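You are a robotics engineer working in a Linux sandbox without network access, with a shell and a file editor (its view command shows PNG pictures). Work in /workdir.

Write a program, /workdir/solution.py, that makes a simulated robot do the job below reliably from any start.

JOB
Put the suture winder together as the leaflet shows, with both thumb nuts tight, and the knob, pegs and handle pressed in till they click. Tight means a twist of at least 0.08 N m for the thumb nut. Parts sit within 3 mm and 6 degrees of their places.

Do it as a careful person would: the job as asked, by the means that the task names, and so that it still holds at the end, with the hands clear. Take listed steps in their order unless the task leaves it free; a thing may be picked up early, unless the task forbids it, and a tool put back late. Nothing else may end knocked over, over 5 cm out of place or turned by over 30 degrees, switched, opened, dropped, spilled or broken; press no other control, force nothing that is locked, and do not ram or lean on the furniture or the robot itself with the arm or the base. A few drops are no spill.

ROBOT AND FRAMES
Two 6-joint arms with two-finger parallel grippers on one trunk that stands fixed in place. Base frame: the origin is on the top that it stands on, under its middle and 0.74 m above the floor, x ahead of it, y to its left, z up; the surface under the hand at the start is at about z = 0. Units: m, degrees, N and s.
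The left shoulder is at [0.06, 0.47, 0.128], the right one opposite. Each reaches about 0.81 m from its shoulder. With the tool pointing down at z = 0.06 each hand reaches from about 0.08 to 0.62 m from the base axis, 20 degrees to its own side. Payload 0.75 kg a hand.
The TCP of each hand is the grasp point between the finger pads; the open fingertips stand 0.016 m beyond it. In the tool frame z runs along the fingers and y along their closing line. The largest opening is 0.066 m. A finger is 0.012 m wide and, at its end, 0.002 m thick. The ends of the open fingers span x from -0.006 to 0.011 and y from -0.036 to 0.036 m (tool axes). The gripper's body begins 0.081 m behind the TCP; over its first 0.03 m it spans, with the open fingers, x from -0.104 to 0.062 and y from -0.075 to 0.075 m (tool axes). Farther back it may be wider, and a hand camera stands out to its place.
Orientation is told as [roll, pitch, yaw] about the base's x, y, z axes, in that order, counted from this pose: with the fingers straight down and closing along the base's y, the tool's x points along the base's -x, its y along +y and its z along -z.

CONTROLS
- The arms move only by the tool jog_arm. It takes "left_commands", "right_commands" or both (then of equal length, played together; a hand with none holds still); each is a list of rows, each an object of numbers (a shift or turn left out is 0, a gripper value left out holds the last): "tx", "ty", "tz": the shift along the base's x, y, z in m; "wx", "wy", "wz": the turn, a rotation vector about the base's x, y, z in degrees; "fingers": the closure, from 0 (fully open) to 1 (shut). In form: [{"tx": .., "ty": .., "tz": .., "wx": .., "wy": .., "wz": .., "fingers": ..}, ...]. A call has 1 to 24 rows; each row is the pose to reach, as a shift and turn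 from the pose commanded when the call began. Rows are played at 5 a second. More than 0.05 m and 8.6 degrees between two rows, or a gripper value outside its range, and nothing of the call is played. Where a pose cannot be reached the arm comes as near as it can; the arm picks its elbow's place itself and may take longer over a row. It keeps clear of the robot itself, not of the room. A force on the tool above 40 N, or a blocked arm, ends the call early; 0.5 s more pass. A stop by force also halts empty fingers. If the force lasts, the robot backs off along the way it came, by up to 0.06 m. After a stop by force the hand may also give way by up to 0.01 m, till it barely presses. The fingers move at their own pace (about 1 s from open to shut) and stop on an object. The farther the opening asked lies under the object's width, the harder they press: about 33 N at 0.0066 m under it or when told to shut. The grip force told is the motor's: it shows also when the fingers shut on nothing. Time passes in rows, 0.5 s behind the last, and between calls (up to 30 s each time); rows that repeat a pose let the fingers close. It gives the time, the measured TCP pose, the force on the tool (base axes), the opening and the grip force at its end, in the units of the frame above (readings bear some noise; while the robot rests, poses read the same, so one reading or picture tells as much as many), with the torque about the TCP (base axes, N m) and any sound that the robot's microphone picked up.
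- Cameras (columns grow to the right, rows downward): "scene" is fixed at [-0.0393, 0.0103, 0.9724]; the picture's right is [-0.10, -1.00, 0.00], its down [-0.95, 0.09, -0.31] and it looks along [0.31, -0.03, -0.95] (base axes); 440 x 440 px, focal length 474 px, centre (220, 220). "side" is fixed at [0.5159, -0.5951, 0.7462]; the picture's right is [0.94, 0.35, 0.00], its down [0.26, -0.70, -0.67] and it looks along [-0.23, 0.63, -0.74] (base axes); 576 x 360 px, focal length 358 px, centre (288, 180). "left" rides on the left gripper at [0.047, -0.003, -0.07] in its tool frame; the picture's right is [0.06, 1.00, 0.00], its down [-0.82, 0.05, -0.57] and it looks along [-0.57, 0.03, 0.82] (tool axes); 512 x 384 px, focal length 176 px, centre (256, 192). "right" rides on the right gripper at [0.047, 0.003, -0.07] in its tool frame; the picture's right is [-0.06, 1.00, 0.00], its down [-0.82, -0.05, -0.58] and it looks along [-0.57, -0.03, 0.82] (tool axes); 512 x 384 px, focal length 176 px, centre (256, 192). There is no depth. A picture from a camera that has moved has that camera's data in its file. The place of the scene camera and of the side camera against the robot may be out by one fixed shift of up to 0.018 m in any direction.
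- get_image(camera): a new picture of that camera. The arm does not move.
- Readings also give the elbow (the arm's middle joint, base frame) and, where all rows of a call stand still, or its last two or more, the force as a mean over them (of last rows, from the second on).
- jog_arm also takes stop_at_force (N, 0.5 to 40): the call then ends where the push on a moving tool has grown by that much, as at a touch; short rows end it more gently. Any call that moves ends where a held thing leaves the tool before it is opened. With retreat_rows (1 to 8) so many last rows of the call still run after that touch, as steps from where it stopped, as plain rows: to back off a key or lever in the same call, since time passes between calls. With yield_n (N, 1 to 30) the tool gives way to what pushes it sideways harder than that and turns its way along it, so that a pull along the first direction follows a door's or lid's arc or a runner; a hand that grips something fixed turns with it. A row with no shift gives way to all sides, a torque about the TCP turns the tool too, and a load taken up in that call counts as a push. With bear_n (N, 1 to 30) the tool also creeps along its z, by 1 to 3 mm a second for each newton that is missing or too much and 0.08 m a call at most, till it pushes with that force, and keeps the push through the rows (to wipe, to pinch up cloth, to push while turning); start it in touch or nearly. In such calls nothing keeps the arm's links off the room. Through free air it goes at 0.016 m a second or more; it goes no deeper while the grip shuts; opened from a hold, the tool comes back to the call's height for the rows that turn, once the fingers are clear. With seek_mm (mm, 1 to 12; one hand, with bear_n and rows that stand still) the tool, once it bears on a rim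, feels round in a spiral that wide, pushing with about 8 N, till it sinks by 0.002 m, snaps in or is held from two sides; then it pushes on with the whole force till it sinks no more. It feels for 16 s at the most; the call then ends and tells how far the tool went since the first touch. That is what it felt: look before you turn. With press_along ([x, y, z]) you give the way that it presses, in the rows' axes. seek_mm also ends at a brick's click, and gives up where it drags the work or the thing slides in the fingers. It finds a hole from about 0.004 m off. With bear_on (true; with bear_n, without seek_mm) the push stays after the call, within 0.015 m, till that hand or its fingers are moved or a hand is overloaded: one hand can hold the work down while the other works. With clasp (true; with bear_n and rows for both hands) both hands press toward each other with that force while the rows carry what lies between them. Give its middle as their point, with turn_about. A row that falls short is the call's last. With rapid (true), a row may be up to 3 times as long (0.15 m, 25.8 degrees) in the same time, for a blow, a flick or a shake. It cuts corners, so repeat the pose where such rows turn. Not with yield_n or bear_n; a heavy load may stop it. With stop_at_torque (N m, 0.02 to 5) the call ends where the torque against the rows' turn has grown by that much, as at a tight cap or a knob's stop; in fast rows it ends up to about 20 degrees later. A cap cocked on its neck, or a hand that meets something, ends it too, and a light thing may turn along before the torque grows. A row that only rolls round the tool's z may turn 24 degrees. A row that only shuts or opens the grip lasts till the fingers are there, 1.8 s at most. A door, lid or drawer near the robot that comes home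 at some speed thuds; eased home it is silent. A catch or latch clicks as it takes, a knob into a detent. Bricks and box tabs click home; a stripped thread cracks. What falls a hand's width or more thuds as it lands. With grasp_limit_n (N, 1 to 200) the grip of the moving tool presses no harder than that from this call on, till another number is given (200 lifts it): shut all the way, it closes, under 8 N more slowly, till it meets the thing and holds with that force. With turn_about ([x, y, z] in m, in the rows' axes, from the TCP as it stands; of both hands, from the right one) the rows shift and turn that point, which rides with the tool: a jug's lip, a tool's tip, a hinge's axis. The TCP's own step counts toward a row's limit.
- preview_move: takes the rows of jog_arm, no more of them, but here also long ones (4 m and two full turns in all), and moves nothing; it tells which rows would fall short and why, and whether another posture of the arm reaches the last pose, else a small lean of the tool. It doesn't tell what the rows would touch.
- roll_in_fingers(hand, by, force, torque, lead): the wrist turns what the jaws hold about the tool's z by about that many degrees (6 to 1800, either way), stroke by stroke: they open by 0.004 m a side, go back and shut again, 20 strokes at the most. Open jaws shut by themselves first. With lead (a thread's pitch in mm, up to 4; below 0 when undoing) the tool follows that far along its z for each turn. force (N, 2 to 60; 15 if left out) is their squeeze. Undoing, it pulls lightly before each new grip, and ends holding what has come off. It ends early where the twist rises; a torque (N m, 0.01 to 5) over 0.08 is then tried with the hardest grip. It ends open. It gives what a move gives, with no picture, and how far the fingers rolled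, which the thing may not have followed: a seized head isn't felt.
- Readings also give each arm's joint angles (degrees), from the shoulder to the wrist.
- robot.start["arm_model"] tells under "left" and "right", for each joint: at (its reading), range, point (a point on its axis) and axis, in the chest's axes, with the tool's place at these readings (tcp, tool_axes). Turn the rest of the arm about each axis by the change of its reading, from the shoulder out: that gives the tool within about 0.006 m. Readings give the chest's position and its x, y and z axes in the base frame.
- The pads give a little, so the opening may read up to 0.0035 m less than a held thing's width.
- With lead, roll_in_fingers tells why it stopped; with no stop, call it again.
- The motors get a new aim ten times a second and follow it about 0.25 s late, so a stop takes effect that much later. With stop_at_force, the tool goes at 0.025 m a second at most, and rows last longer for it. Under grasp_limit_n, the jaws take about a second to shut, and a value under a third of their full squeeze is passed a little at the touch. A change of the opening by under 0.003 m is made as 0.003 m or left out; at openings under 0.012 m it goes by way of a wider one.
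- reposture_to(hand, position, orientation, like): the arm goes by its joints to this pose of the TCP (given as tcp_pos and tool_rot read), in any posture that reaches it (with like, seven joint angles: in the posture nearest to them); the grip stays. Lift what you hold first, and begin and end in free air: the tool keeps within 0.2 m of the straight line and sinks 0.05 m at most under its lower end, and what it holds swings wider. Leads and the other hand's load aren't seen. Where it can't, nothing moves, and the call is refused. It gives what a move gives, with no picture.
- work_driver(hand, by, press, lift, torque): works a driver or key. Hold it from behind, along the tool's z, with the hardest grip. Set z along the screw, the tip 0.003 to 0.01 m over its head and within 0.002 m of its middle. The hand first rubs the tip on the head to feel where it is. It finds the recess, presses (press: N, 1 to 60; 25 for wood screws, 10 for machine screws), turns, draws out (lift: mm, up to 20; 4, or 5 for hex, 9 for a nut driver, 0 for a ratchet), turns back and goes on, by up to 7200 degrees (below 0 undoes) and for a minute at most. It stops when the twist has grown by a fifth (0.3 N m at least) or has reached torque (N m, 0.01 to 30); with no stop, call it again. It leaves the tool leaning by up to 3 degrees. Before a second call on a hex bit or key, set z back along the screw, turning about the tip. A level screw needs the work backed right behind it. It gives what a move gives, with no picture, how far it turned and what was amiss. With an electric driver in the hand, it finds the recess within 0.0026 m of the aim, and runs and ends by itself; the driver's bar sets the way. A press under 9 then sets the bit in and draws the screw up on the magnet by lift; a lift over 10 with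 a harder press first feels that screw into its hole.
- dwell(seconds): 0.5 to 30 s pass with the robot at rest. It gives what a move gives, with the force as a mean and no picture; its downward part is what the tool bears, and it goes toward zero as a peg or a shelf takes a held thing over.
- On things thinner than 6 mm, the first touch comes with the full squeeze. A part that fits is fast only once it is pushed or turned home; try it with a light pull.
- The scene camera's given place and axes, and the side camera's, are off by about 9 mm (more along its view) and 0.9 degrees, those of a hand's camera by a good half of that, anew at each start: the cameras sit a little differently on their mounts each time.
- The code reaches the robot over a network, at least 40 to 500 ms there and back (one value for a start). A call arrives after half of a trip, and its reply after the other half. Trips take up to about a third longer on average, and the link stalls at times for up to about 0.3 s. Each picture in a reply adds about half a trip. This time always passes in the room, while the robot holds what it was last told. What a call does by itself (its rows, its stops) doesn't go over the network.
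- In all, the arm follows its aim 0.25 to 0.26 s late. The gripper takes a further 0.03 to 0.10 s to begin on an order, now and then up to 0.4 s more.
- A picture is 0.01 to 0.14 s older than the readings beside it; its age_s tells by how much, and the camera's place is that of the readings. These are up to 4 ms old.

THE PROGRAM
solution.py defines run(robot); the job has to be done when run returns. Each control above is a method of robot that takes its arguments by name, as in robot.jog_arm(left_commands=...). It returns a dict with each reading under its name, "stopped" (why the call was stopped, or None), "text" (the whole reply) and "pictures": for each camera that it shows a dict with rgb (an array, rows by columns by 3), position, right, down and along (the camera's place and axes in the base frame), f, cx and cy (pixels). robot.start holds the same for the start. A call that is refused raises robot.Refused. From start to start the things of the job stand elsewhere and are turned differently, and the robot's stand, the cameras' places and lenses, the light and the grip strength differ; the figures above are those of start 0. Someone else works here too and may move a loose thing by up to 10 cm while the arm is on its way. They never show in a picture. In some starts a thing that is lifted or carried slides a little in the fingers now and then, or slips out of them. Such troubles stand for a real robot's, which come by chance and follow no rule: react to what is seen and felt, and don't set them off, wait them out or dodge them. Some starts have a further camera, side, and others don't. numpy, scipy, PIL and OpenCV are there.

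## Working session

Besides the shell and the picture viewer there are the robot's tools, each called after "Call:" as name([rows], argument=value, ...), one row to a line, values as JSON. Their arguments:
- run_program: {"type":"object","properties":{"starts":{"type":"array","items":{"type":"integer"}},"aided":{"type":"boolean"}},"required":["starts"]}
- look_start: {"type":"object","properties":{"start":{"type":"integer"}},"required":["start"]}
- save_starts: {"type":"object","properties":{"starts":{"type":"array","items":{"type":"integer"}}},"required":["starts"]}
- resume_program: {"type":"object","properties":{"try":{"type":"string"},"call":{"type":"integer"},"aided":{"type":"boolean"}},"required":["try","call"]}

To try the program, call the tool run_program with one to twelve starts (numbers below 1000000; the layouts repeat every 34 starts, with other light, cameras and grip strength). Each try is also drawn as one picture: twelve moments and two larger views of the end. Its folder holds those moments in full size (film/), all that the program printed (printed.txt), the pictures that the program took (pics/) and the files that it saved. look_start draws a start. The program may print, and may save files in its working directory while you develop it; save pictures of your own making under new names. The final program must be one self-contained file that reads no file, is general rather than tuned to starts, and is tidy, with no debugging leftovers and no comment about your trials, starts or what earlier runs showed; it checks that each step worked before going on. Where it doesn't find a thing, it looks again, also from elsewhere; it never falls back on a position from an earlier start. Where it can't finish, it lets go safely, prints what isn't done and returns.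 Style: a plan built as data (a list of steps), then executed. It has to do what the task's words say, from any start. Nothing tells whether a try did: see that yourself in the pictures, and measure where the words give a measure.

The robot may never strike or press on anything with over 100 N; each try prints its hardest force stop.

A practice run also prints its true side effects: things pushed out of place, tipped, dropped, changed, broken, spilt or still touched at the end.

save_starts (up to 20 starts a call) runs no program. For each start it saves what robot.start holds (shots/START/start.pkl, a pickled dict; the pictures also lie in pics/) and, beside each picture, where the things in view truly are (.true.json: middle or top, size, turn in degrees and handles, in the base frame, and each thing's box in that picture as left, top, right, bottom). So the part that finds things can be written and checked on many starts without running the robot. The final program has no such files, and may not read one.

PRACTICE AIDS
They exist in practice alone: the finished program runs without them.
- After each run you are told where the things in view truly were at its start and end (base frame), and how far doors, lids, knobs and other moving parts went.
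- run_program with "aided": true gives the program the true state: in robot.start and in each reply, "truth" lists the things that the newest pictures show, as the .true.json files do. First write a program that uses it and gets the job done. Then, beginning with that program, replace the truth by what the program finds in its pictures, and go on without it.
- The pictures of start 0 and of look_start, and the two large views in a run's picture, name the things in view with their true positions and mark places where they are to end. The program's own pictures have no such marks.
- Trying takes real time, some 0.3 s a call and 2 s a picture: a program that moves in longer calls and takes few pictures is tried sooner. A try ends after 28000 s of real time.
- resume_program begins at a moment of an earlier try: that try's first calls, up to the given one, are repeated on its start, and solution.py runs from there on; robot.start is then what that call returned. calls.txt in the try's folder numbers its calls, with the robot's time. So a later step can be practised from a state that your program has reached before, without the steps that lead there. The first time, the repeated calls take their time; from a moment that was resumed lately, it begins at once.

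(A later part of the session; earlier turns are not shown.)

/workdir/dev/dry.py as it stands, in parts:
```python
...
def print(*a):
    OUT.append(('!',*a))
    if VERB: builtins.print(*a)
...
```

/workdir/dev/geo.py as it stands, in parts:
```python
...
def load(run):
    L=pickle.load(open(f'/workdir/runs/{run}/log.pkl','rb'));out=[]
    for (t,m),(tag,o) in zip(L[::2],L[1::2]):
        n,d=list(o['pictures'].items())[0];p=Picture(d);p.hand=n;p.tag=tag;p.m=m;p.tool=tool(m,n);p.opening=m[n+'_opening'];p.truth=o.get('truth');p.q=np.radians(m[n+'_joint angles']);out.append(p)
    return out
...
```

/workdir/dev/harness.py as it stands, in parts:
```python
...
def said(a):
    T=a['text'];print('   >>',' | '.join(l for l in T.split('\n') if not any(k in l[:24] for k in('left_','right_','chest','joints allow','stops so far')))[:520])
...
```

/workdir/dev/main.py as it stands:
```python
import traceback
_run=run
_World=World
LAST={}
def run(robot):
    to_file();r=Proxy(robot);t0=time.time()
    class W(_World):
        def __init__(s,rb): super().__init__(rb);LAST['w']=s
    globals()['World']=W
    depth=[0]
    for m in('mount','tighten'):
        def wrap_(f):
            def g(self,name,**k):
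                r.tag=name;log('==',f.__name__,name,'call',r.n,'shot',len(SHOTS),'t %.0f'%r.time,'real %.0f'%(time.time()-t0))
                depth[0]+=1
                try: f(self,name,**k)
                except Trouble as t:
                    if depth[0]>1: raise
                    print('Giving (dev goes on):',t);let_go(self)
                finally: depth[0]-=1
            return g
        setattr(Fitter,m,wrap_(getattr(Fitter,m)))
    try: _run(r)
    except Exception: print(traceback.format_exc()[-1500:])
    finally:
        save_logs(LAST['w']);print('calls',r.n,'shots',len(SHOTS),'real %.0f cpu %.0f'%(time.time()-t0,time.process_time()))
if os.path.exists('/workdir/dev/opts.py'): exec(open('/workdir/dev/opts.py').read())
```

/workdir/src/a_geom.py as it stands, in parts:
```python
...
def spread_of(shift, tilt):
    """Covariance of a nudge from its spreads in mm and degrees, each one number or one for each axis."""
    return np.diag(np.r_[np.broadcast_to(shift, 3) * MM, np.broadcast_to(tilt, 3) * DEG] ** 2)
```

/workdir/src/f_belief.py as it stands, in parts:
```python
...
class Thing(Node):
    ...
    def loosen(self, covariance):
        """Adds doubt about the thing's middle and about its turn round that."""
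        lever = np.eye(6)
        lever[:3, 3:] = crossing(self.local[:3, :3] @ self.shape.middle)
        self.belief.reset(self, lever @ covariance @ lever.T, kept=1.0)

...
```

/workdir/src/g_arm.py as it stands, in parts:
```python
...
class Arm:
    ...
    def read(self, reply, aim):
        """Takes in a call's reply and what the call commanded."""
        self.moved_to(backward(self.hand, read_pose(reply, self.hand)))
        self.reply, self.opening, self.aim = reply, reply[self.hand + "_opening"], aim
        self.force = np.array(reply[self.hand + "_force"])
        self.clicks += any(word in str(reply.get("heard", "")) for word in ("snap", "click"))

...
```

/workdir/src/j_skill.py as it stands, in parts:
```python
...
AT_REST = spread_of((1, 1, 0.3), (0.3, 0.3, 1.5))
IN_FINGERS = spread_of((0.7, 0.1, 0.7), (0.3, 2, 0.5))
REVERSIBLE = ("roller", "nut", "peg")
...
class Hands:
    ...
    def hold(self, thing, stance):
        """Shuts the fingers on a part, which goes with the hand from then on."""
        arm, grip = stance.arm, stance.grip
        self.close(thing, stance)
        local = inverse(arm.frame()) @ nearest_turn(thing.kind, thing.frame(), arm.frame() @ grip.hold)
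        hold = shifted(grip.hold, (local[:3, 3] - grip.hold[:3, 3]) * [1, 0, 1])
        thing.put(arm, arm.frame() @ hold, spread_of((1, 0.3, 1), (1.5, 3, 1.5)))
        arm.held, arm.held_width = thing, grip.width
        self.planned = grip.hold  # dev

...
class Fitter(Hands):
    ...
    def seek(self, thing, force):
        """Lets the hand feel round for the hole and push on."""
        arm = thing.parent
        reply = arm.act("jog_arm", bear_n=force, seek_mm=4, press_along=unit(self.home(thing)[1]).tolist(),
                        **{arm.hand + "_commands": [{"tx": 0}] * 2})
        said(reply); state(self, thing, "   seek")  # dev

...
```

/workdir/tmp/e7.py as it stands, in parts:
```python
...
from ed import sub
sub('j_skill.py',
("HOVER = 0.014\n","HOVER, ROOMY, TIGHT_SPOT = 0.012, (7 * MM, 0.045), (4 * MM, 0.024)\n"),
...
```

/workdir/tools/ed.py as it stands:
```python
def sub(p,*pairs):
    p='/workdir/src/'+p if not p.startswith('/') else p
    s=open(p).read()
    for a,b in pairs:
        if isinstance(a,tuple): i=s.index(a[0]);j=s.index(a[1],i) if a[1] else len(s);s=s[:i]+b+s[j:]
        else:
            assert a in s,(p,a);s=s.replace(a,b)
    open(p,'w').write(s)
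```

```bash
cd /workdir; cat > tmp/e.py <<'EOF'
exec(open('/workdir/tools/ed.py').read())
sub('j_skill.py',('IN_FINGERS = spread_of((0.7, 0.1, 0.7), (0.3, 2, 0.5))','IN_FINGERS = spread_of((0.7, 0.1, 0.7), (0.3, 1, 0.5))\nPUSHED = spread_of((1.2, 0.1, 1.2), (0.3, 6, 0.5))'),
('spread_of((1, 0.3, 1), (1.5, 3, 1.5))','spread_of((1, 0.3, 1), (1.2, 1.2, 1.2))'),
('''        said(reply); state''','''        thing.loosen(PUSHED)
        said(reply); state'''))
EOF
python3 tmp/e.py; cat > tools/rolls.py <<'EOF'
import pickle,numpy as np,sys
L=pickle.load(open(f'/workdir/runs/{sys.argv[1]}/log.pkl','rb'))
for n,tag,k,a,o in L['calls']:
    if int(sys.argv[2])<=n<=int(sys.argv[3]) and k!='get_image':
        h=a.get('hand') or ('left' if 'left_commands' in a else 'right');R=a.get(h+'_commands',[{}])
        print(n,k[:4],len(R),[round(R[-1].get(x,0)*s,1) for x,s in(('tx',1e3),('ty',1e3),('tz',1e3),('wz',1))],(np.array(o[h+'_tcp_pos'])*1000).round(1),'roll',o[h+'_joint angles'][-1],'F',o[h+'_force'],'T',o[h+'_ft_torque'][2],'op',o[h+'_opening'],o.get('heard',''),(o['stopped'] or '')[:60])
EOF
grep -n "== \|slid" runs/031_start19/dev.txt | sed -n 10,14p; grep -A10 "slid off" runs/031_start19/dev.txt | cut -c1-120; python3 tools/rolls.py 031_start19 430 462 | cut -c1-200
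```

```text
239:== tighten second nut call 378 shot 85 t 595 real 444
258:Mishap with the second nut: the fingers slid off the second nut.
261:== mount second nut call 444 shot 88 t 728 real 515
272:== mount handle call 464 shot 91 t 757 real 529
306:== mount first peg call 514 shot 106 t 871 real 650
Mishap with the second nut: the fingers slid off the second nut.
find base 1 [(1.95,[321,12,40])]
  twins [1.67, 1.02]
== mount second nut call 444 shot 88 t 728 real 515
find second nut 1 [(2.07,[313,-78,58])]
   seated? [5.38 1.  ] 0.03
   screwing 0.53 right -160.0 160.0 0.01
   gauge True -0.2 (array([93.73,  8.84, 52.75]), 116.0)
   gauge True 0.4 (array([93.86,  8.83, 52.73]), 116.0)
   closed 20.7 23.9
   firm 0.24 1.16 [-1.5 -2.7 -0.4] 20.7
430 jog_ 15 [0.0, 0.0, 0.0, -102.6] [311.4 -79.6  64.3] roll 44.9 F [-0.3, -0.1, 0.1] T 0.02 op 0.0207  
431 jog_ 15 [0.0, 0.0, 0.0, -102.6] [311.5 -79.4  64.1] roll 147.0 F [2.7, 2.3, 0.2] T 0.13 op 0.0207  
432 jog_ 2 [-0.3, 0.5, 0.2, 0.8] [311.3 -79.3  64.1] roll 147.6 F [1.9, 2.4, -0.3] T -0.03 op 0.032  
433 jog_ 8 [0.0, 0.0, 0.0, 153.8] [312.1 -79.2  64.7] roll -6.2 F [0.6, -1.6, -1.0] T 0.01 op 0.032  
434 jog_ 8 [0.0, 0.0, 0.0, 153.8] [311.6 -78.5  64.7] roll -160.4 F [1.9, 3.3, 0.9] T 0.0 op 0.032  
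435 jog_ 2 [0.1, 0.9, 0.6, -0.6] [312.3 -79.1  64.9] roll -160.7 F [2.4, 3.5, -0.4] T 0.1 op 0.0211  
436 jog_ 15 [0.0, 0.0, 0.0, -102.6] [317.4 -88.6  65.1] roll -65.0 F [-3.4, -5.6, -0.1] T -0.02 op 0.0152  stopped in row 15 (right hand): the torque grew by the amoun
437 repo 1 [0.0, 0.0, 0.0, 0] [317.4 -88.6  65.1] roll -64.9 F [0.1, -1.1, 0.1] T -0.04 op 0.0152  
438 repo 1 [0.0, 0.0, 0.0, 0] [288.4 435.1 331.9] roll 6.5 F [-1.4, 1.1, -3.5] T 0.03 op 0.0316  
439 jog_ 2 [0.0, -0.0, 0.0, -0.1] [317.5 -88.7  65.1] roll -64.8 F [2.5, 2.7, 0.4] T 0.0 op 0.0242  
440 jog_ 7 [0.2, 1.0, 52.2, -0.3] [318.2 -87.7 104.5] roll -65.2 F [-0.9, 0.0, -6.0] T 0.0 op 0.0242  
441 jog_ 10 [49.7, -217.9, 132.3, -68.1] [ 372.2 -299.7  249. ] roll -25.2 F [8.1, 5.8, 3.6] T 0.02 op 0.0242  
442 jog_ 9 [-74.5, -142.1, 73.2, -54.6] [ 299.6 -444.6  328.2] roll 6.6 F [7.5, 1.9, 5.0] T 0.0 op 0.0242  
443 jog_ 11 [13.5, -377.8, -116.5, -57.8] [301.4  61.3 213.5] roll -1.5 F [-5.0, 10.0, -3.3] T 0.0 op 0.0655  
445 jog_ 11 [-10.3, 378.7, 114.3, 58.3] [295.2 434.3 328.3] roll 6.5 F [8.2, -1.6, 5.6] T -0.02 op 0.0655  
446 jog_ 10 [67.9, 177.3, -100.4, -52.3] [ 361.4 -269.5  233.7] roll 82.0 F [0.4, 0.7, 4.0] T 0.05 op 0.0655  
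447 jog_ 9 [-44.6, 151.2, -95.8, -45.1] [ 317.2 -119.   134.1] roll 142.7 F [-3.1, -4.3, 1.3] T 0.14 op 0.0655  
449 jog_ 14 [-1.1, 21.1, -23.5, 94.1] [316.4 -97.2 109.9] roll 55.7 F [-6.7, -9.5, -2.3] T -0.05 op 0.0316  
450 jog_ 13 [-4.0, 18.0, -20.5, 81.6] [311.1 -80.   89.5] roll -19.3 F [-4.2, -7.9, 0.1] T -0.08 op 0.0316  
452 jog_ 3 [0.2, -1.7, -14.7, 0.0] [312.3 -78.9  77.6] roll -19.5 F [0.6, 1.4, 4.6] T -0.06 op 0.0316  
454 jog_ 8 [0.0, 0.0, 0.0, 140.6] [311.5 -80.3  73.8] roll -159.9 F [2.8, 4.3, 3.3] T -0.02 op 0.0316  
455 jog_ 3 [-0.5, 0.2, -12.5, -0.4] [311.7 -79.9  65.7] roll -160.3 F [0.9, 1.2, 3.9] T 0.03 op 0.0316  
456 jog_ 2 [0.8, 1.6, 11.2, 0.2] [311.4 -80.   65.2] roll -160.1 F [2.3, 2.2, -1.0] T -0.02 op 0.0207  
457 jog_ 15 [0.0, 0.0, 0.0, -102.6] [311.4 -80.   65.2] roll -158.3 F [-1.8, -1.2, 0.1] T -0.07 op 0.0211  stopped in row 2 (right hand): the torque grew by the amount
458 repo 1 [0.0, 0.0, 0.0, 0] [311.4 -80.   65.2] roll -158.5 F [-0.9, -1.7, -0.5] T 0.06 op 0.0207  
459 repo 1 [0.0, 0.0, 0.0, 0] [292.4 435.2 328.3] roll 6.6 F [-1.3, 1.4, -3.7] T -0.05 op 0.0655  
460 jog_ 1 [0.0, 0.0, 0.0, -2.5] [311.5 -79.9  65.3] roll -156.8 F [-1.5, -2.7, -0.4] T 0.24 op 0.0207  
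461 jog_ 1 [0.0, 0.0, 0.0, -2.5] [311.4 -79.9  65.3] roll -154.2 F [-2.3, -5.0, -0.6] T 0.21 op 0.0207  
462 jog_ 2 [-0.0, 0.1, 0.1, 1.0] [311.5 -79.8  65.5] roll -153.8 F [-0.2, -0.9, -1.5] T -0.02 op 0.032  
```

```bash
cd /workdir; ls; wc -l src/*.py; cat dev/opts.py; cat solution.py
```

```text
dev
pics
runs
shots
solution.py
src
start0
tmp
tools
    32 src/a2_paint.py
   132 src/a_geom.py
   175 src/b_shape.py
   197 src/c_vision.py
   125 src/d_parts.py
   121 src/e_kin.py
   111 src/f_belief.py
   245 src/g_arm.py
   316 src/h2_find.py
   143 src/h3_eyes.py
   255 src/h_world.py
   141 src/i_grip.py
   552 src/j_skill.py
    45 src/k_plan.py
  2590 total
TRIES=5
exec(open('/workdir/dev/lib.py').read()); exec(open('/workdir/dev/harness.py').read())
exec(open('/workdir/dev/main.py').read())
```

```bash
cd /workdir; cat src/j_skill.py
```

```text
# ---------------------------------------------------------------- taking and leaving parts

HOVER, ROOMY, TIGHT_SPOT = 0.012, (7 * MM, 0.045), (4 * MM, 0.024)
AT_REST = spread_of((1, 1, 0.3), (0.3, 0.3, 1.5))
IN_FINGERS = spread_of((0.7, 0.1, 0.7), (0.3, 1, 0.5))
PUSHED = spread_of((1.2, 0.1, 1.2), (0.3, 6, 0.5))
REVERSIBLE = ("roller", "nut", "peg")


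def nearest_turn(kind, frame, wanted):
    """Of the poses in which the part looks as at frame, the one that is turned least against `wanted`."""
    relative = frame[:3, :3].T @ wanted[:3, :3]
    angle = np.arctan2(relative[1, 0] - relative[0, 1], relative[0, 0] + relative[1, 1])
    step = 2 * np.pi / len(TURNS[kind]) if len(TURNS[kind]) < 3 else 1e-6
    return frame @ pose(rotation=rz(step * np.round(angle / step)))


class Hands:
    def __init__(self, world):
        self.world, self.things, self.arms, self.eyes = world, world.things, list(world.arms.values()), Eyes(world)

    def site(self, thing, frame, slack, away):
        obstacles = {arm: self.world.obstacles(arm, [thing], PARKED[arm.partner.hand]) for arm in self.arms}
        return Site(thing.kind, frame, obstacles, slack, away)

    def glance(self, arm):
        """Takes a picture and checks how the part lies in the fingers; gives the landmarks seen in place too."""
        shot, landmarks = self.eyes.glance(arm)
        if arm.held:
            found = self.world.track(shot, arm.held, IN_FINGERS)
            log("   in hand", self.world.shares, difference(arm.held.local, self.planned) / U6, [t.name for t in landmarks])
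        return shot, landmarks

    def reach(self, thing, stance, frame=None):
        """Brings the open fingers from where they hover to round a part, looking twice on the way."""
        arm, grip = stance.arm, stance.grip
        for share in (0.35, 0):
            shot, landmarks = self.glance(arm)
            found = self.world.track(shot, thing, AT_REST)
            log("   reach", self.world.shares, [t.name for t in landmarks])
            if not arm.partner.held and LOOKS[thing.kind].twin < 360 and self.world.turn_round(shot, thing):
                raise Trouble(f"the {thing.name} lies the other way round")
            confirmed = thing.parent in landmarks if thing.kind == "peg" else thing.letdowns_at(thing.frame()) > 1
            if not (found or confirmed or (frame and landmarks)):
                raise Trouble(f"the {thing.name} isn't where it was seen")
            tool = nearest_turn(thing.kind, frame() if frame else thing.frame(), stance.tool @ grip.hold) @ inverse(grip.hold)
            arm.slide(shifted(tool, share * stance.away), 0.01, 0.002 if share == 0 else np.inf)

    def close(self, thing, stance):
        arm = stance.arm
        arm.set_fingers(0)
        log("   closed", arm.opening / MM, arm.reply[arm.hand + "_finger_force"])
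        if not -4 * MM < arm.opening - stance.grip.width < 1.5 * MM:
            raise Trouble(f"the fingers didn't shut squarely on the {thing.name}")

    def hold(self, thing, stance):
        """Shuts the fingers on a part, which goes with the hand from then on."""
        arm, grip = stance.arm, stance.grip
        self.close(thing, stance)
        local = inverse(arm.frame()) @ nearest_turn(thing.kind, thing.frame(), arm.frame() @ grip.hold)
        hold = shifted(grip.hold, (local[:3, 3] - grip.hold[:3, 3]) * [1, 0, 1])
        thing.put(arm, arm.frame() @ hold, spread_of((1, 0.3, 1), (1.2, 1.2, 1.2)))
        arm.held, arm.held_width = thing, grip.width
        self.planned = grip.hold  # dev

    def take(self, thing, stance):
        self.world.bring(stance.arm, stance.hover(), stance.opening)
        self.reach(thing, stance)
        self.hold(thing, stance)

    def pick_up(self, thing, stance):
        nest = thing.parent
        self.take(thing, stance)
        stance.arm.slide(shifted(stance.arm.frame(), 0.035 * EZ), 0.008)
        if nest:
            nest.loosen(0.2 * ON_TABLE)
        self.glance(stance.arm)

    def stance_at(self, site, thing):
        """How the arm that holds a part can bring it to a site, as it now lies in the fingers."""
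        arm = thing.parent
        if arm not in site.obstacles:
            return NO_STANCE
        return site.best(arm, Grip(thing.local, arm.held_width))

    def tool_for(self, thing, frame):
        return nearest_turn(thing.kind, frame, thing.frame()) @ inverse(thing.local)

    def back_off(self, arm):
        """Opens the fingers a little and draws them back."""
        if arm.held:
            arm.release()
        arm.set_fingers(min(arm.opening + 9 * MM, FULL_OPENING))
        tool = arm.frame()
        ways = [shifted(tool, length * way) for length in (0.04, 0.025) for way in (-tool[:3, 2], EZ)]
        arm.slide(next((goal for goal in ways if leeway(backward(arm.hand, goal)) > 0), ways[-1]), 0.01)

    def perches(self, thing):
        """Sites on free parts of the table where a part can be left and taken anew."""
        points = np.vstack([other.points()[::7, :2] for other in self.world.known() if other is not thing])
        feet = np.array(list(SHOULDERS.values()))[:, :2]
        rim = ConvexHull(np.vstack([points, feet])).equations
        spots = np.mgrid[-0.2:0.6:0.015, -0.4:0.4:0.015].reshape(2, -1).T
        room = np.min([cKDTree(points).query(spots)[0], norm_of(spots) - 0.06, cdist(spots, feet).min(1) - 0.12,
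                       -(spots @ rim[:, :2].T + rim[:, 2]).max(1) + 0.03], 0) - thing.shape.radius
        merit = np.where(room > 0.012, room.clip(0, 0.07) - 0.2 * cdist(spots, feet).max(1), -np.inf)
        lies = resting(thing.kind)
        lies = shifted(lies, -carry(lies, thing.shape.middle) * [1, 1, 0])
        obstacles = self.site(thing, lies, *ROOMY).obstacles
        for _ in range(10):
            if np.isinf(merit.max()):
                return
            spot = spots[merit.argmax()]
            merit[norm_of(spots - spot) < 0.08] = -np.inf
            for spin in spins(30 if lies[2, 2] < 0.5 else 60 if thing.kind in KEY_HOLES else 360):
                yield Site(thing.kind, pose((*spot, 0)) @ spin @ lies, obstacles, 6 * MM, 0.04 * EZ)

    def put_down(self, thing, target=None):
        """Leaves the held part on the table, if need be so that it can be taken to a target from there."""
        cost, stance, perches = np.inf, None, list(self.perches(thing))
        lasts = target.stances(GRIPS[thing.kind]) if target else []
        for gap in (0.0025, 0.006, 0.012):
            for perch in perches if stance is None else ():
                there = self.stance_at(perch.raised(gap), thing)
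                if there.cost < cost:
                    total = there.cost + (min(perch.match(lasts, cost - there.cost)[0], 50) if lasts else 0)
                    if total < cost:
                        cost, stance, frame, drop = total, there, perch.frame, gap - 0.0045
        log("   put down", cost)
        if stance is None:
            raise Trouble(f"there is no place to put the {thing.name} down")
        arm = stance.arm
        self.world.bring(arm, stance.hover())
        self.glance(arm)
        tool = self.tool_for(thing, frame)
        arm.slide(shifted(tool, (drop + 0.01) * EZ), 0.01)
        arm.slide(shifted(tool, drop * EZ), 0.004, learn=False)
        frame = nearest_turn(thing.kind, frame, thing.frame())
        self.back_off(arm)
        thing.put(None, frame, ON_TABLE)
        thing.ends_known = True

    def first_stance(self, thing, target):
        """How to take a part for a target, and whether it must be left on the table and taken anew on the way."""
        frames = [thing.frame()]
        if thing.kind in REVERSIBLE and frames[0][2, 2] < 0.5:
            frames.append(frames[0] @ pose(2 * thing.shape.middle, rx(np.pi)))
        best, lasts = (np.inf, None, False, None), target.stances(GRIPS[thing.kind])
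        onward = functools.cache(lambda: sorted(((perch.match(lasts)[0] + 2.5, perch) for perch in self.perches(thing)),
                                                key=lambda entry: entry[0]))
        for (handicap, room), frame in itertools.product(((0, ROOMY), (1.5, TIGHT_SPOT)), frames):
            source = self.site(thing, frame, *room)
            cost, first, _ = source.match(lasts, best[0] - handicap)
            if first:
                best = (cost + handicap, first, False, frame)
            if best[0] > handicap + 3.5:
                firsts = source.stances(GRIPS[thing.kind] + SPARE_GRIPS[thing.kind] * bool(handicap))
                for further, perch in onward():
                    cost, _, first = perch.match(firsts, best[0] - handicap - further if further < np.inf else 0)
                    if first:
                        best = (cost + handicap + further, first, True, frame)
        cost, first, detour, frame = best
        log("   plan", cost, first and first.arm.hand, "detour" * detour)
        if first is None:
            raise Trouble(f"no hand can take the {thing.name} where it lies")
        if frame is not frames[0]:
            thing.put(thing.parent, frame, AT_REST)
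        return first, detour

    def fetch(self, thing, target):
        """Takes a part and gives the stance in which it comes to the target."""
        for _ in range(4):
            detour = False
            if not isinstance(thing.parent, Arm):
                thing.letdowns.append(thing.middle())
                first, detour = self.first_stance(thing, target)
                self.pick_up(thing, first)
                thing.letdowns.clear()
            last = self.stance_at(target, thing)
            if not detour and last.cost < 12:
                return last
            self.put_down(thing, target)
            self.eyes.locate(thing)
        raise Trouble(f"no hand can bring the {thing.name} to its place")


# ---------------------------------------------------------------- fitting parts

@dataclass(frozen=True, eq=False)
class Seat:
    """Where a part belongs, in the axes of the thing that takes it; its way there from the first touch; and how
    much of that way is left when it has slid as far as it goes without force."""
    host: str
    frame: np.ndarray
    stroke: np.ndarray
    left: float


def seat(host, place, stroke, left=0.0, rotation=np.eye(3)):
    return Seat(host, at_mm(*place, rotation), np.array(stroke) * MM, left * MM)


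SEATS = {
    "reel": seat("base", (CHEEKS[0] - 10.5, CHEEKS[1], 60), (0, 0, -65), 1, ry(90 * DEG)),
    "axle": seat("base", (CHEEKS[0] - CHEEK_FACE + 53, *CHEEKS[1:]), (53, 0, 0), 0, ry(-90 * DEG)),
    "knob": seat("base", (CHEEKS[0] + CHEEK_FACE + 0.9, *CHEEKS[1:]), (-15, 0, 0), 2.5, ry(90 * DEG)),
    "roller": seat("base", (*POST, 52), (0, 0, -26), 1),
    "winding wheel": seat("base", (*STUDS[0], 18), (0, 0, -39.7), 1),
    "crank wheel": seat("base", (*STUDS[1], 18), (0, 0, -39.7), 1),
    "first nut": seat("base", (*STUDS[0], 46.7), (0, 0, -11), 6),
    "second nut": seat("base", (*STUDS[1], 46.7), (0, 0, -11), 6),
    "handle": seat("crank wheel", (HANDLE_CIRCLE, 0, 3), (0, 0, -10), 4.5),
    "first peg": seat("winding wheel", (PEG_CIRCLE, 0, 3), (0, 0, -10), 4.5),
    "second peg": seat("winding wheel", (-PEG_CIRCLE, 0, 3), (0, 0, -10), 4.5),
}
TRIES = 7
PITCH, TIGHT = 1 * MM, 0.125


class Fitter(Hands):
    def home(self, thing):
        """A part's place and its stroke, in the robot's axes."""
        host = self.things[SEATS[thing.name].host].frame()
        return host @ SEATS[thing.name].frame, host[:3, :3] @ SEATS[thing.name].stroke

    def home_site(self, thing):
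        frame, stroke = self.home(thing)
        return self.site(thing, frame, 2.5 * MM, -stroke - HOVER * unit(stroke))

    def progress(self, thing):
        """How far a part is short of its place along the stroke, and how far its leading end is off to the side."""
        frame, stroke = self.home(thing)
        off = frame[:3, 3] - thing.frame()[:3, 3]
        short = off @ unit(stroke)
        return short, norm(off - short * unit(stroke))

    def engaged(self, thing):
        (frame, stroke), (short, aside) = self.home(thing), self.progress(thing)
        lean = angle_between(frame[:3, 2], thing.frame()[:3, 2])
        aside /= 2 if isinstance(thing.parent, Arm) else 1
        return -0.006 < short < norm(stroke) - 0.002 and aside < 0.0045 and min(lean, np.pi - lean) < 12 * DEG

    def seated(self, thing):
        frame, seat = self.home(thing)[0], SEATS[thing.name]
        twist = norm(difference(nearest_turn(thing.kind, frame, thing.frame()), thing.frame())[3:])
        log("   seated?", np.array(self.progress(thing)) / MM, twist / DEG)
        return (self.engaged(thing) and self.progress(thing)[0] < seat.left + 0.0045
                and (thing.kind not in KEY_HOLES or twist < 5 * DEG))

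    def fix(self, thing):
        """Takes a part to be in its place for good."""
        frame = self.home(thing)[0]
        if thing.kind in KEY_HOLES:
            frame = pose(frame[:3, 3], rz(heading(thing.frame()[:3, 0])))
        thing.put(self.things[SEATS[thing.name].host], frame, spread_of(0.3, (0.2, 0.2, 2)))

    def clicks(self):
        return sum(arm.clicks for arm in self.arms)

    def line_up(self, thing):
        arm, host = thing.parent, self.things[SEATS[thing.name].host]
        for gap in (0.007, 0.002):
            shot, landmarks = self.glance(arm)
            if host.name != "base":
                landmarks += [self.world.track(shot, host, spread_of(0.1, (0.05, 0.05, 2))) and self.things["base"]]
            if self.things["base"] not in landmarks and "base" in self.eyes.moved(shot):
                raise Trouble("the base isn't where it was seen")
            frame, stroke = self.home(thing)
            arm.slide(shifted(self.tool_for(thing, frame), -stroke - gap * unit(stroke)), 0.005,
                      0.0015 if gap < 0.005 else np.inf)

    def feed(self, thing, last_tool):
        """Slides the held part along its stroke as far as it goes without force; False if it sticks before."""
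        arm, way, left = thing.parent, unit(self.home(thing)[1]), SEATS[thing.name].left
        short, heard, stalls, steer = self.progress(thing)[0], self.clicks(), 0, np.zeros(3)
        while short > left - 0.002 and self.clicks() == heard:
            goal = max(short - 0.005, left - 0.004) - (0, 0.002, 0.001, 0.003)[stalls]
            arm.slide(shifted(last_tool, steer - goal * way), 0.0025, learn=False)
            before, short = short, self.progress(thing)[0]
            state(self, thing, "   feed")
            stalls = 0 if before - short > 0.25 * (before - goal) else stalls + 1
            if stalls and short < left + 0.003 and (stalls > 1 or arm.force[2] > 9):
                return True
            if stalls > 3:
                return False
            astray = (last_tool @ thing.local - thing.frame())[:3, 3]
            steer = (0.7 * steer + 0.6 * (astray - way * (astray @ way))).clip(-0.002, 0.002)
        return True

    def seek(self, thing, force):
        """Lets the hand feel round for the hole and push on."""
        arm = thing.parent
        reply = arm.act("jog_arm", bear_n=force, seek_mm=4, press_along=unit(self.home(thing)[1]).tolist(),
                        **{arm.hand + "_commands": [{"tx": 0}] * 2})
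        thing.loosen(PUSHED)
        said(reply); state(self, thing, "   seek")  # dev

    def slide_in(self, thing):
        arm, way, heard = thing.parent, unit(self.home(thing)[1]), self.clicks()
        last_tool = shifted(arm.frame(), self.progress(thing)[0] * way)
        if not self.engaged(thing):
            self.line_up(thing)
            last_tool = self.tool_for(thing, self.home(thing)[0])
        for _ in range(2):
            if self.feed(thing, last_tool):
                return
            self.glance(arm)
            if self.progress(thing)[0] < SEATS[thing.name].left + 0.002:
                return
            self.seek(thing, 8)
            self.glance(arm)
            if self.clicks() > heard:
                return
            if not self.engaged(thing):
                break
            last_tool = shifted(arm.frame(), self.progress(thing)[0] * way)
            if SEATS[thing.name].host == "base":
                last_tool = self.tool_for(thing, self.home(thing)[0])
        if not (self.engaged(thing) and self.feed(thing, last_tool)):
            raise Trouble(f"the {thing.name} sticks")

    def press(self, thing, backer=None):
        """Pushes the held part ever harder, against the backing hand if there is one, till it clicks."""
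        way, point, heard = unit(self.home(thing)[1]), thing.middle(), self.clicks()
        pushes = {thing.parent: way, backer: -way} if backer else {thing.parent: way}
        tools, short = {arm: arm.frame() for arm in pushes}, self.progress(thing)[0]
        for force in range(4, 45, 4):
            gone = {thing.parent: min(short - self.progress(thing)[0], 0.008) + 0.0015, backer: 0.0005}
            goals = {arm: arm.leaning(shifted(tools[arm], gone[arm] * push), push) + arm.give(force * push, point)
                     for arm, push in pushes.items()}
            stopped = jog_together({arm: np.linspace(arm.aim, goal, 4)[[1, 2, 3, 3]] for arm, goal in goals.items()})
            state(self, thing, f"   press {force} {self.clicks()}")
            astray = self.progress(thing)[0] < -0.005 or self.progress(thing)[1] > 0.012
            if self.clicks() > heard or stopped or astray or max(norm(arm.force) for arm in pushes) > 36:
                break
        jog_together({arm: np.linspace(arm.aim, arm.eased(), 3)[1:] for arm in pushes})
        if self.clicks() == heard:
            raise Trouble(f"the {thing.name} doesn't click")

    def square_up(self, thing):
        """Turns a wheel to stand as the leaflet shows it, by the part that has just been pressed into it."""
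        arm, wheel = thing.parent, self.things[SEATS[thing.name].host]
        wanted = nearest_turn(wheel.kind, self.home(wheel)[0], wheel.frame())
        self.glance(arm)
        angle = wrap(heading(SEATS[thing.name].frame[:3, 3]) - heading(carry(inverse(wanted), thing.frame()[:3, 3])))
        log("   square up", angle / DEG)
        if abs(angle) > 1.5 * DEG:
            swings = wanted @ pose(rotation=rz(np.linspace(0, angle, 6)[1:])) @ inverse(wanted)
            arm.follow(backward(arm.hand, swings @ arm.frame()), 0.003, learn=False)
        wheel.put(wheel.parent, wanted, spread_of(0.3, (0.2, 0.2, 3)))

    def bracing(self, thing, backed):
        """The stance in which one hand backs a part, and the site at which the other presses the thing onto it."""
        heads = self.site(backed, backed.frame(), 4 * MM, 0.035).stances(GRIPS[backed.kind])
        source, options = self.site(thing, thing.frame(), *ROOMY), []
        for arm in self.arms:
            for back in [back for back in heads if back.arm is arm.partner][:5]:
                target = self.home_site(thing)
                target.obstacles = {arm: self.world.obstacles(arm, [thing], backward(back.arm.hand, back.tool))}
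                if lasts := target.stances(GRIPS[thing.kind]):
                    direct = self.stance_at(target, thing).cost if thing.parent in self.arms else source.match(lasts)[0]
                    options.append((back.cost + min(lasts[0].cost + 4, direct), back, target))
        cost, back, target = min(options, key=lambda option: option[0], default=(np.inf, None, None))
        log("   bracing", cost, back and back.arm.hand)
        if cost == np.inf:
            raise Trouble(f"the hands can't get at both ends of the {backed.name}")
        return back, target

    def grasp_engaged(self, thing, target):
        """Takes hold of a part that is already on its way in."""
        lasts = Site(thing.kind, target.frame, target.obstacles, 2.5 * MM, 0.0).stances(GRIPS[thing.kind])
        first = Site(thing.kind, thing.frame(), target.obstacles, 4 * MM, 0.03).match(lasts)[1]
        if first is None:
            raise Trouble(f"no hand can get at the {thing.name}")
        self.take(thing, first)

    def attempt(self, thing, clicks, backed):
        back, target = self.bracing(thing, backed) if backed else (None, self.home_site(thing))
        if self.engaged(thing) and not isinstance(thing.parent, Arm):
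            self.grasp_engaged(thing, target)
        else:
            stance = self.fetch(thing, target)
            self.world.bring(stance.arm, stance.hover())
        arm = thing.parent
        if back:
            self.world.travel(back.arm, back.hover(), back.opening)
            self.reach(backed, back, backed.frame)
            self.close(backed, back)
        heard = self.clicks()
        self.slide_in(thing)
        if clicks and self.clicks() == heard:
            self.press(thing, back and back.arm)
        if SEATS[thing.name].host in KEY_HOLES:
            self.square_up(thing)
        if thing.kind in KEY_HOLES:
            self.glance(arm)
            turned = nearest_turn(thing.kind, self.home(thing)[0], thing.frame())
            arm.slide(pose(thing.frame()[:3, 3], turned[:3, :3]) @ inverse(thing.local), learn=False)
        self.back_off(arm)
        if back:
            self.back_off(back.arm)
        return self.world.track(self.glance(arm)[0], thing, AT_REST)

    def recover(self, thing, clicked):
        """Gets the hands clear after a mishap; a part that is still held stays in the hand unless it has clicked."""
        for arm in self.arms:
            if arm.held and clicked:
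                self.back_off(arm)
            elif arm.held and self.progress(thing)[1] < 0.02:
                stroke = self.home(thing)[1]
                out = norm(stroke) + HOVER - self.progress(thing)[0]
                arm.slide(shifted(arm.frame(), -max(out, 0.002) * unit(stroke)), 0.005, learn=False)
            elif not arm.held and arm.frame()[2, 3] < 0.17:
                self.back_off(arm)

    def excuse(self, thing, trouble, clicked=False):
        """Tells of a mishap and gets clear of it."""
        print(f"Mishap with the {thing.name}: {trouble}.")
        try:
            self.recover(thing, clicked)
        except Trouble as further:
            print(f"And then: {further}.")

    def mount(self, name, clicks=False, backed=None):
        """Puts a part in its place, trying again after mishaps."""
        thing, heard, seen, mishaps = self.things[name], self.clicks(), False, 0
        for number in range(TRIES):
            try:
                if isinstance(thing.parent, Arm) and mishaps % 2 == 0:
                    self.put_down(thing)
                    self.eyes.locate(self.things["base"])
                clicked = clicks and self.clicks() > heard
                if not clicked and SEATS[name].host in KEY_HOLES:
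                    self.eyes.find_holes(self.things[SEATS[name].host])
                if not (seen or clicked or isinstance(thing.parent, Arm)):
                    frame, stroke = self.home(thing)
                    self.eyes.locate(thing, [shifted(frame, -share * stroke) for share in (0.1, 0.55)] * bool(number))
                if clicked or (not clicks and not isinstance(thing.parent, Arm) and self.seated(thing)):
                    return self.fix(thing)
                seen = self.attempt(thing, clicks, self.things.get(backed)) and self.seated(thing)
            except Trouble as trouble:
                self.excuse(thing, trouble, clicks and self.clicks() > heard)
                seen, mishaps = False, mishaps + 1
        raise Trouble(f"the {name} won't go into its place")

    def screwing(self, nut):
        """A stance over a nut, as upright as can be, and the span through which the last joint can turn there."""
        site, options = self.site(nut, nut.frame(), 5 * MM, 0.025), []
        rolls = np.linspace(LOWEST[5], HIGHEST[5], 85)[2:-2]
        for arm, (tilt, grip) in itertools.product(self.arms, SCREWING.items()):
            if (stance := site.best(arm, grip)).cost < np.inf:
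                posture = backward(arm.hand, stance.tool)
                balls = arm_balls(arm.hand, np.c_[np.tile(posture[:5], (len(rolls), 1)), rolls], BODY_BALLS)
                free = (site.obstacles[arm].gaps(*balls) > 6 * MM) & (abs(tilt * np.sin(rolls - posture[5])) < 4.5)
                span = max((list(run) for fits, run in itertools.groupby(range(len(rolls)), free.__getitem__) if fits),
                           key=len, default=[0])
                if len(span) > 6:
                    options.append((stance.cost + 16 / len(span) + abs(tilt) / 8, stance, *rolls[span][[0, -1]]))
        if not options:
            raise Trouble(f"no hand has room to turn the {nut.name}")
        cost, stance, first, last = min(options, key=lambda option: option[0])
        log("   screwing", cost, stance and stance.arm.hand, first / DEG, last / DEG, np.arccos(-stance.tool[2, 2]) / DEG)
        return stance, first, last

    def gauge(self, nut, arm):
        """Looks how high a nut is on its stud; if that can't be made out, takes it to be at the thread's start."""
        nut.put(self.things["base"], shifted(self.home(nut)[0], 0.003 * EZ), spread_of((0.3, 0.3, 4), 0.3))
        seen = self.world.measure(self.glance(arm)[0], nut)
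        log("   gauge", seen, self.progress(nut)[0] / MM, tru(self.world, nut.name))
        return self.progress(nut)[0] if seen else SEATS[nut.name].left

    def round_nut(self, nut, stance, height):
        """Centres the open fingers on a nut that is some way up its stud."""
        arm = stance.arm
        rotation = align(arm.frame()[:3, 2], stance.tool[:3, 2]) @ arm.frame()[:3, :3]
        middle = self.home(nut)[0][:3, 3] + (7.5 * MM + max(height, 0.001)) * EZ
        tool = pose(middle - rotation @ NUT_MIDDLE, rotation)
        if norm(difference(tool, arm.frame())[:3]) > 1.5 * MM:
            arm.slide(tool, 0.008, 1.5 * MM)

    def firm(self, arm):
        """Turns on by a few degrees; whether the twist holds at well over what is asked for."""
        twists = []
        for _ in range(5):
            arm.roll(2.5 * DEG)
            twists.append(arm.reply[arm.hand + "_ft_torque"][2])
            log("   firm", twists[-1], (arm.aim - arm.joints)[5] / DEG, arm.force, arm.opening / MM)
            if sum(twist > TIGHT for twist in twists) == 2:
                return True
        return False

    def spin_down(self, nut, stance, first, last):
        """Turns a nut stroke by stroke; whether it gets tight by the time that it must be down."""
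        arm = stance.arm
        height = self.gauge(nut, arm)
        while height > -0.003:
            arm.roll(first - arm.posture()[5])
            self.round_nut(nut, stance, height)
            self.close(nut, stance)
            step = (20 if height > 0.0023 else 7) * DEG
            stopped = arm.roll(min(last, HIGHEST[5] - 20 * DEG) - first, step, stop_at_torque=0.08)
            if arm.opening < 0.8 * stance.grip.width:
                raise Trouble(f"the fingers slid off the {nut.name}")
            tight = stopped and self.firm(arm)
            height -= PITCH * max(arm.posture()[5] - first, 0.3 * (last - first)) / (2 * np.pi)
            log("   stroke", height / MM, tight)
            arm.set_fingers(stance.opening)
            if tight and height > 0.0025:
                raise Trouble(f"the {nut.name} jams before it is down")
            if tight:
                return True
        return False

    def restart(self, nut, stance):
        """Lifts a nut that has slid past the start of the thread and lowers it till it catches."""
        arm = stance.arm
        height = self.gauge(nut, arm)
        self.round_nut(nut, stance, height)
        self.close(nut, stance)
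        nut.put(arm, nut.frame(), IN_FINGERS)
        arm.held, arm.held_width = nut, stance.grip.width
        arm.slide(shifted(arm.frame(), (SEATS[nut.name].left + 0.002 - height) * EZ), 0.003, 0.0015, learn=False)
        self.slide_in(nut)
        arm.release()
        arm.set_fingers(stance.opening)

    def screw(self, nut):
        stance, first, last = self.screwing(nut)
        arm = stance.arm
        self.world.bring(arm, stance.hover(), stance.opening)
        self.round_nut(nut, stance, self.gauge(nut, arm) + 0.014)
        for _ in range(3):
            if self.spin_down(nut, stance, first, last):
                return self.back_off(arm)
            self.restart(nut, stance)
        raise Trouble(f"the {nut.name} turns without getting tight")

    def tighten(self, name):
        """Screws a nut down till it is tight, trying again after mishaps."""
        nut = self.things[name]
        for number in range(4):
            try:
                if number:
                    self.eyes.locate(self.things["base"])
                    self.mount(name)
                self.screw(nut)
                return self.fix(nut)
            except Trouble as trouble:
                self.excuse(nut, trouble)
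        raise Trouble(f"the {name} won't get tight")
```

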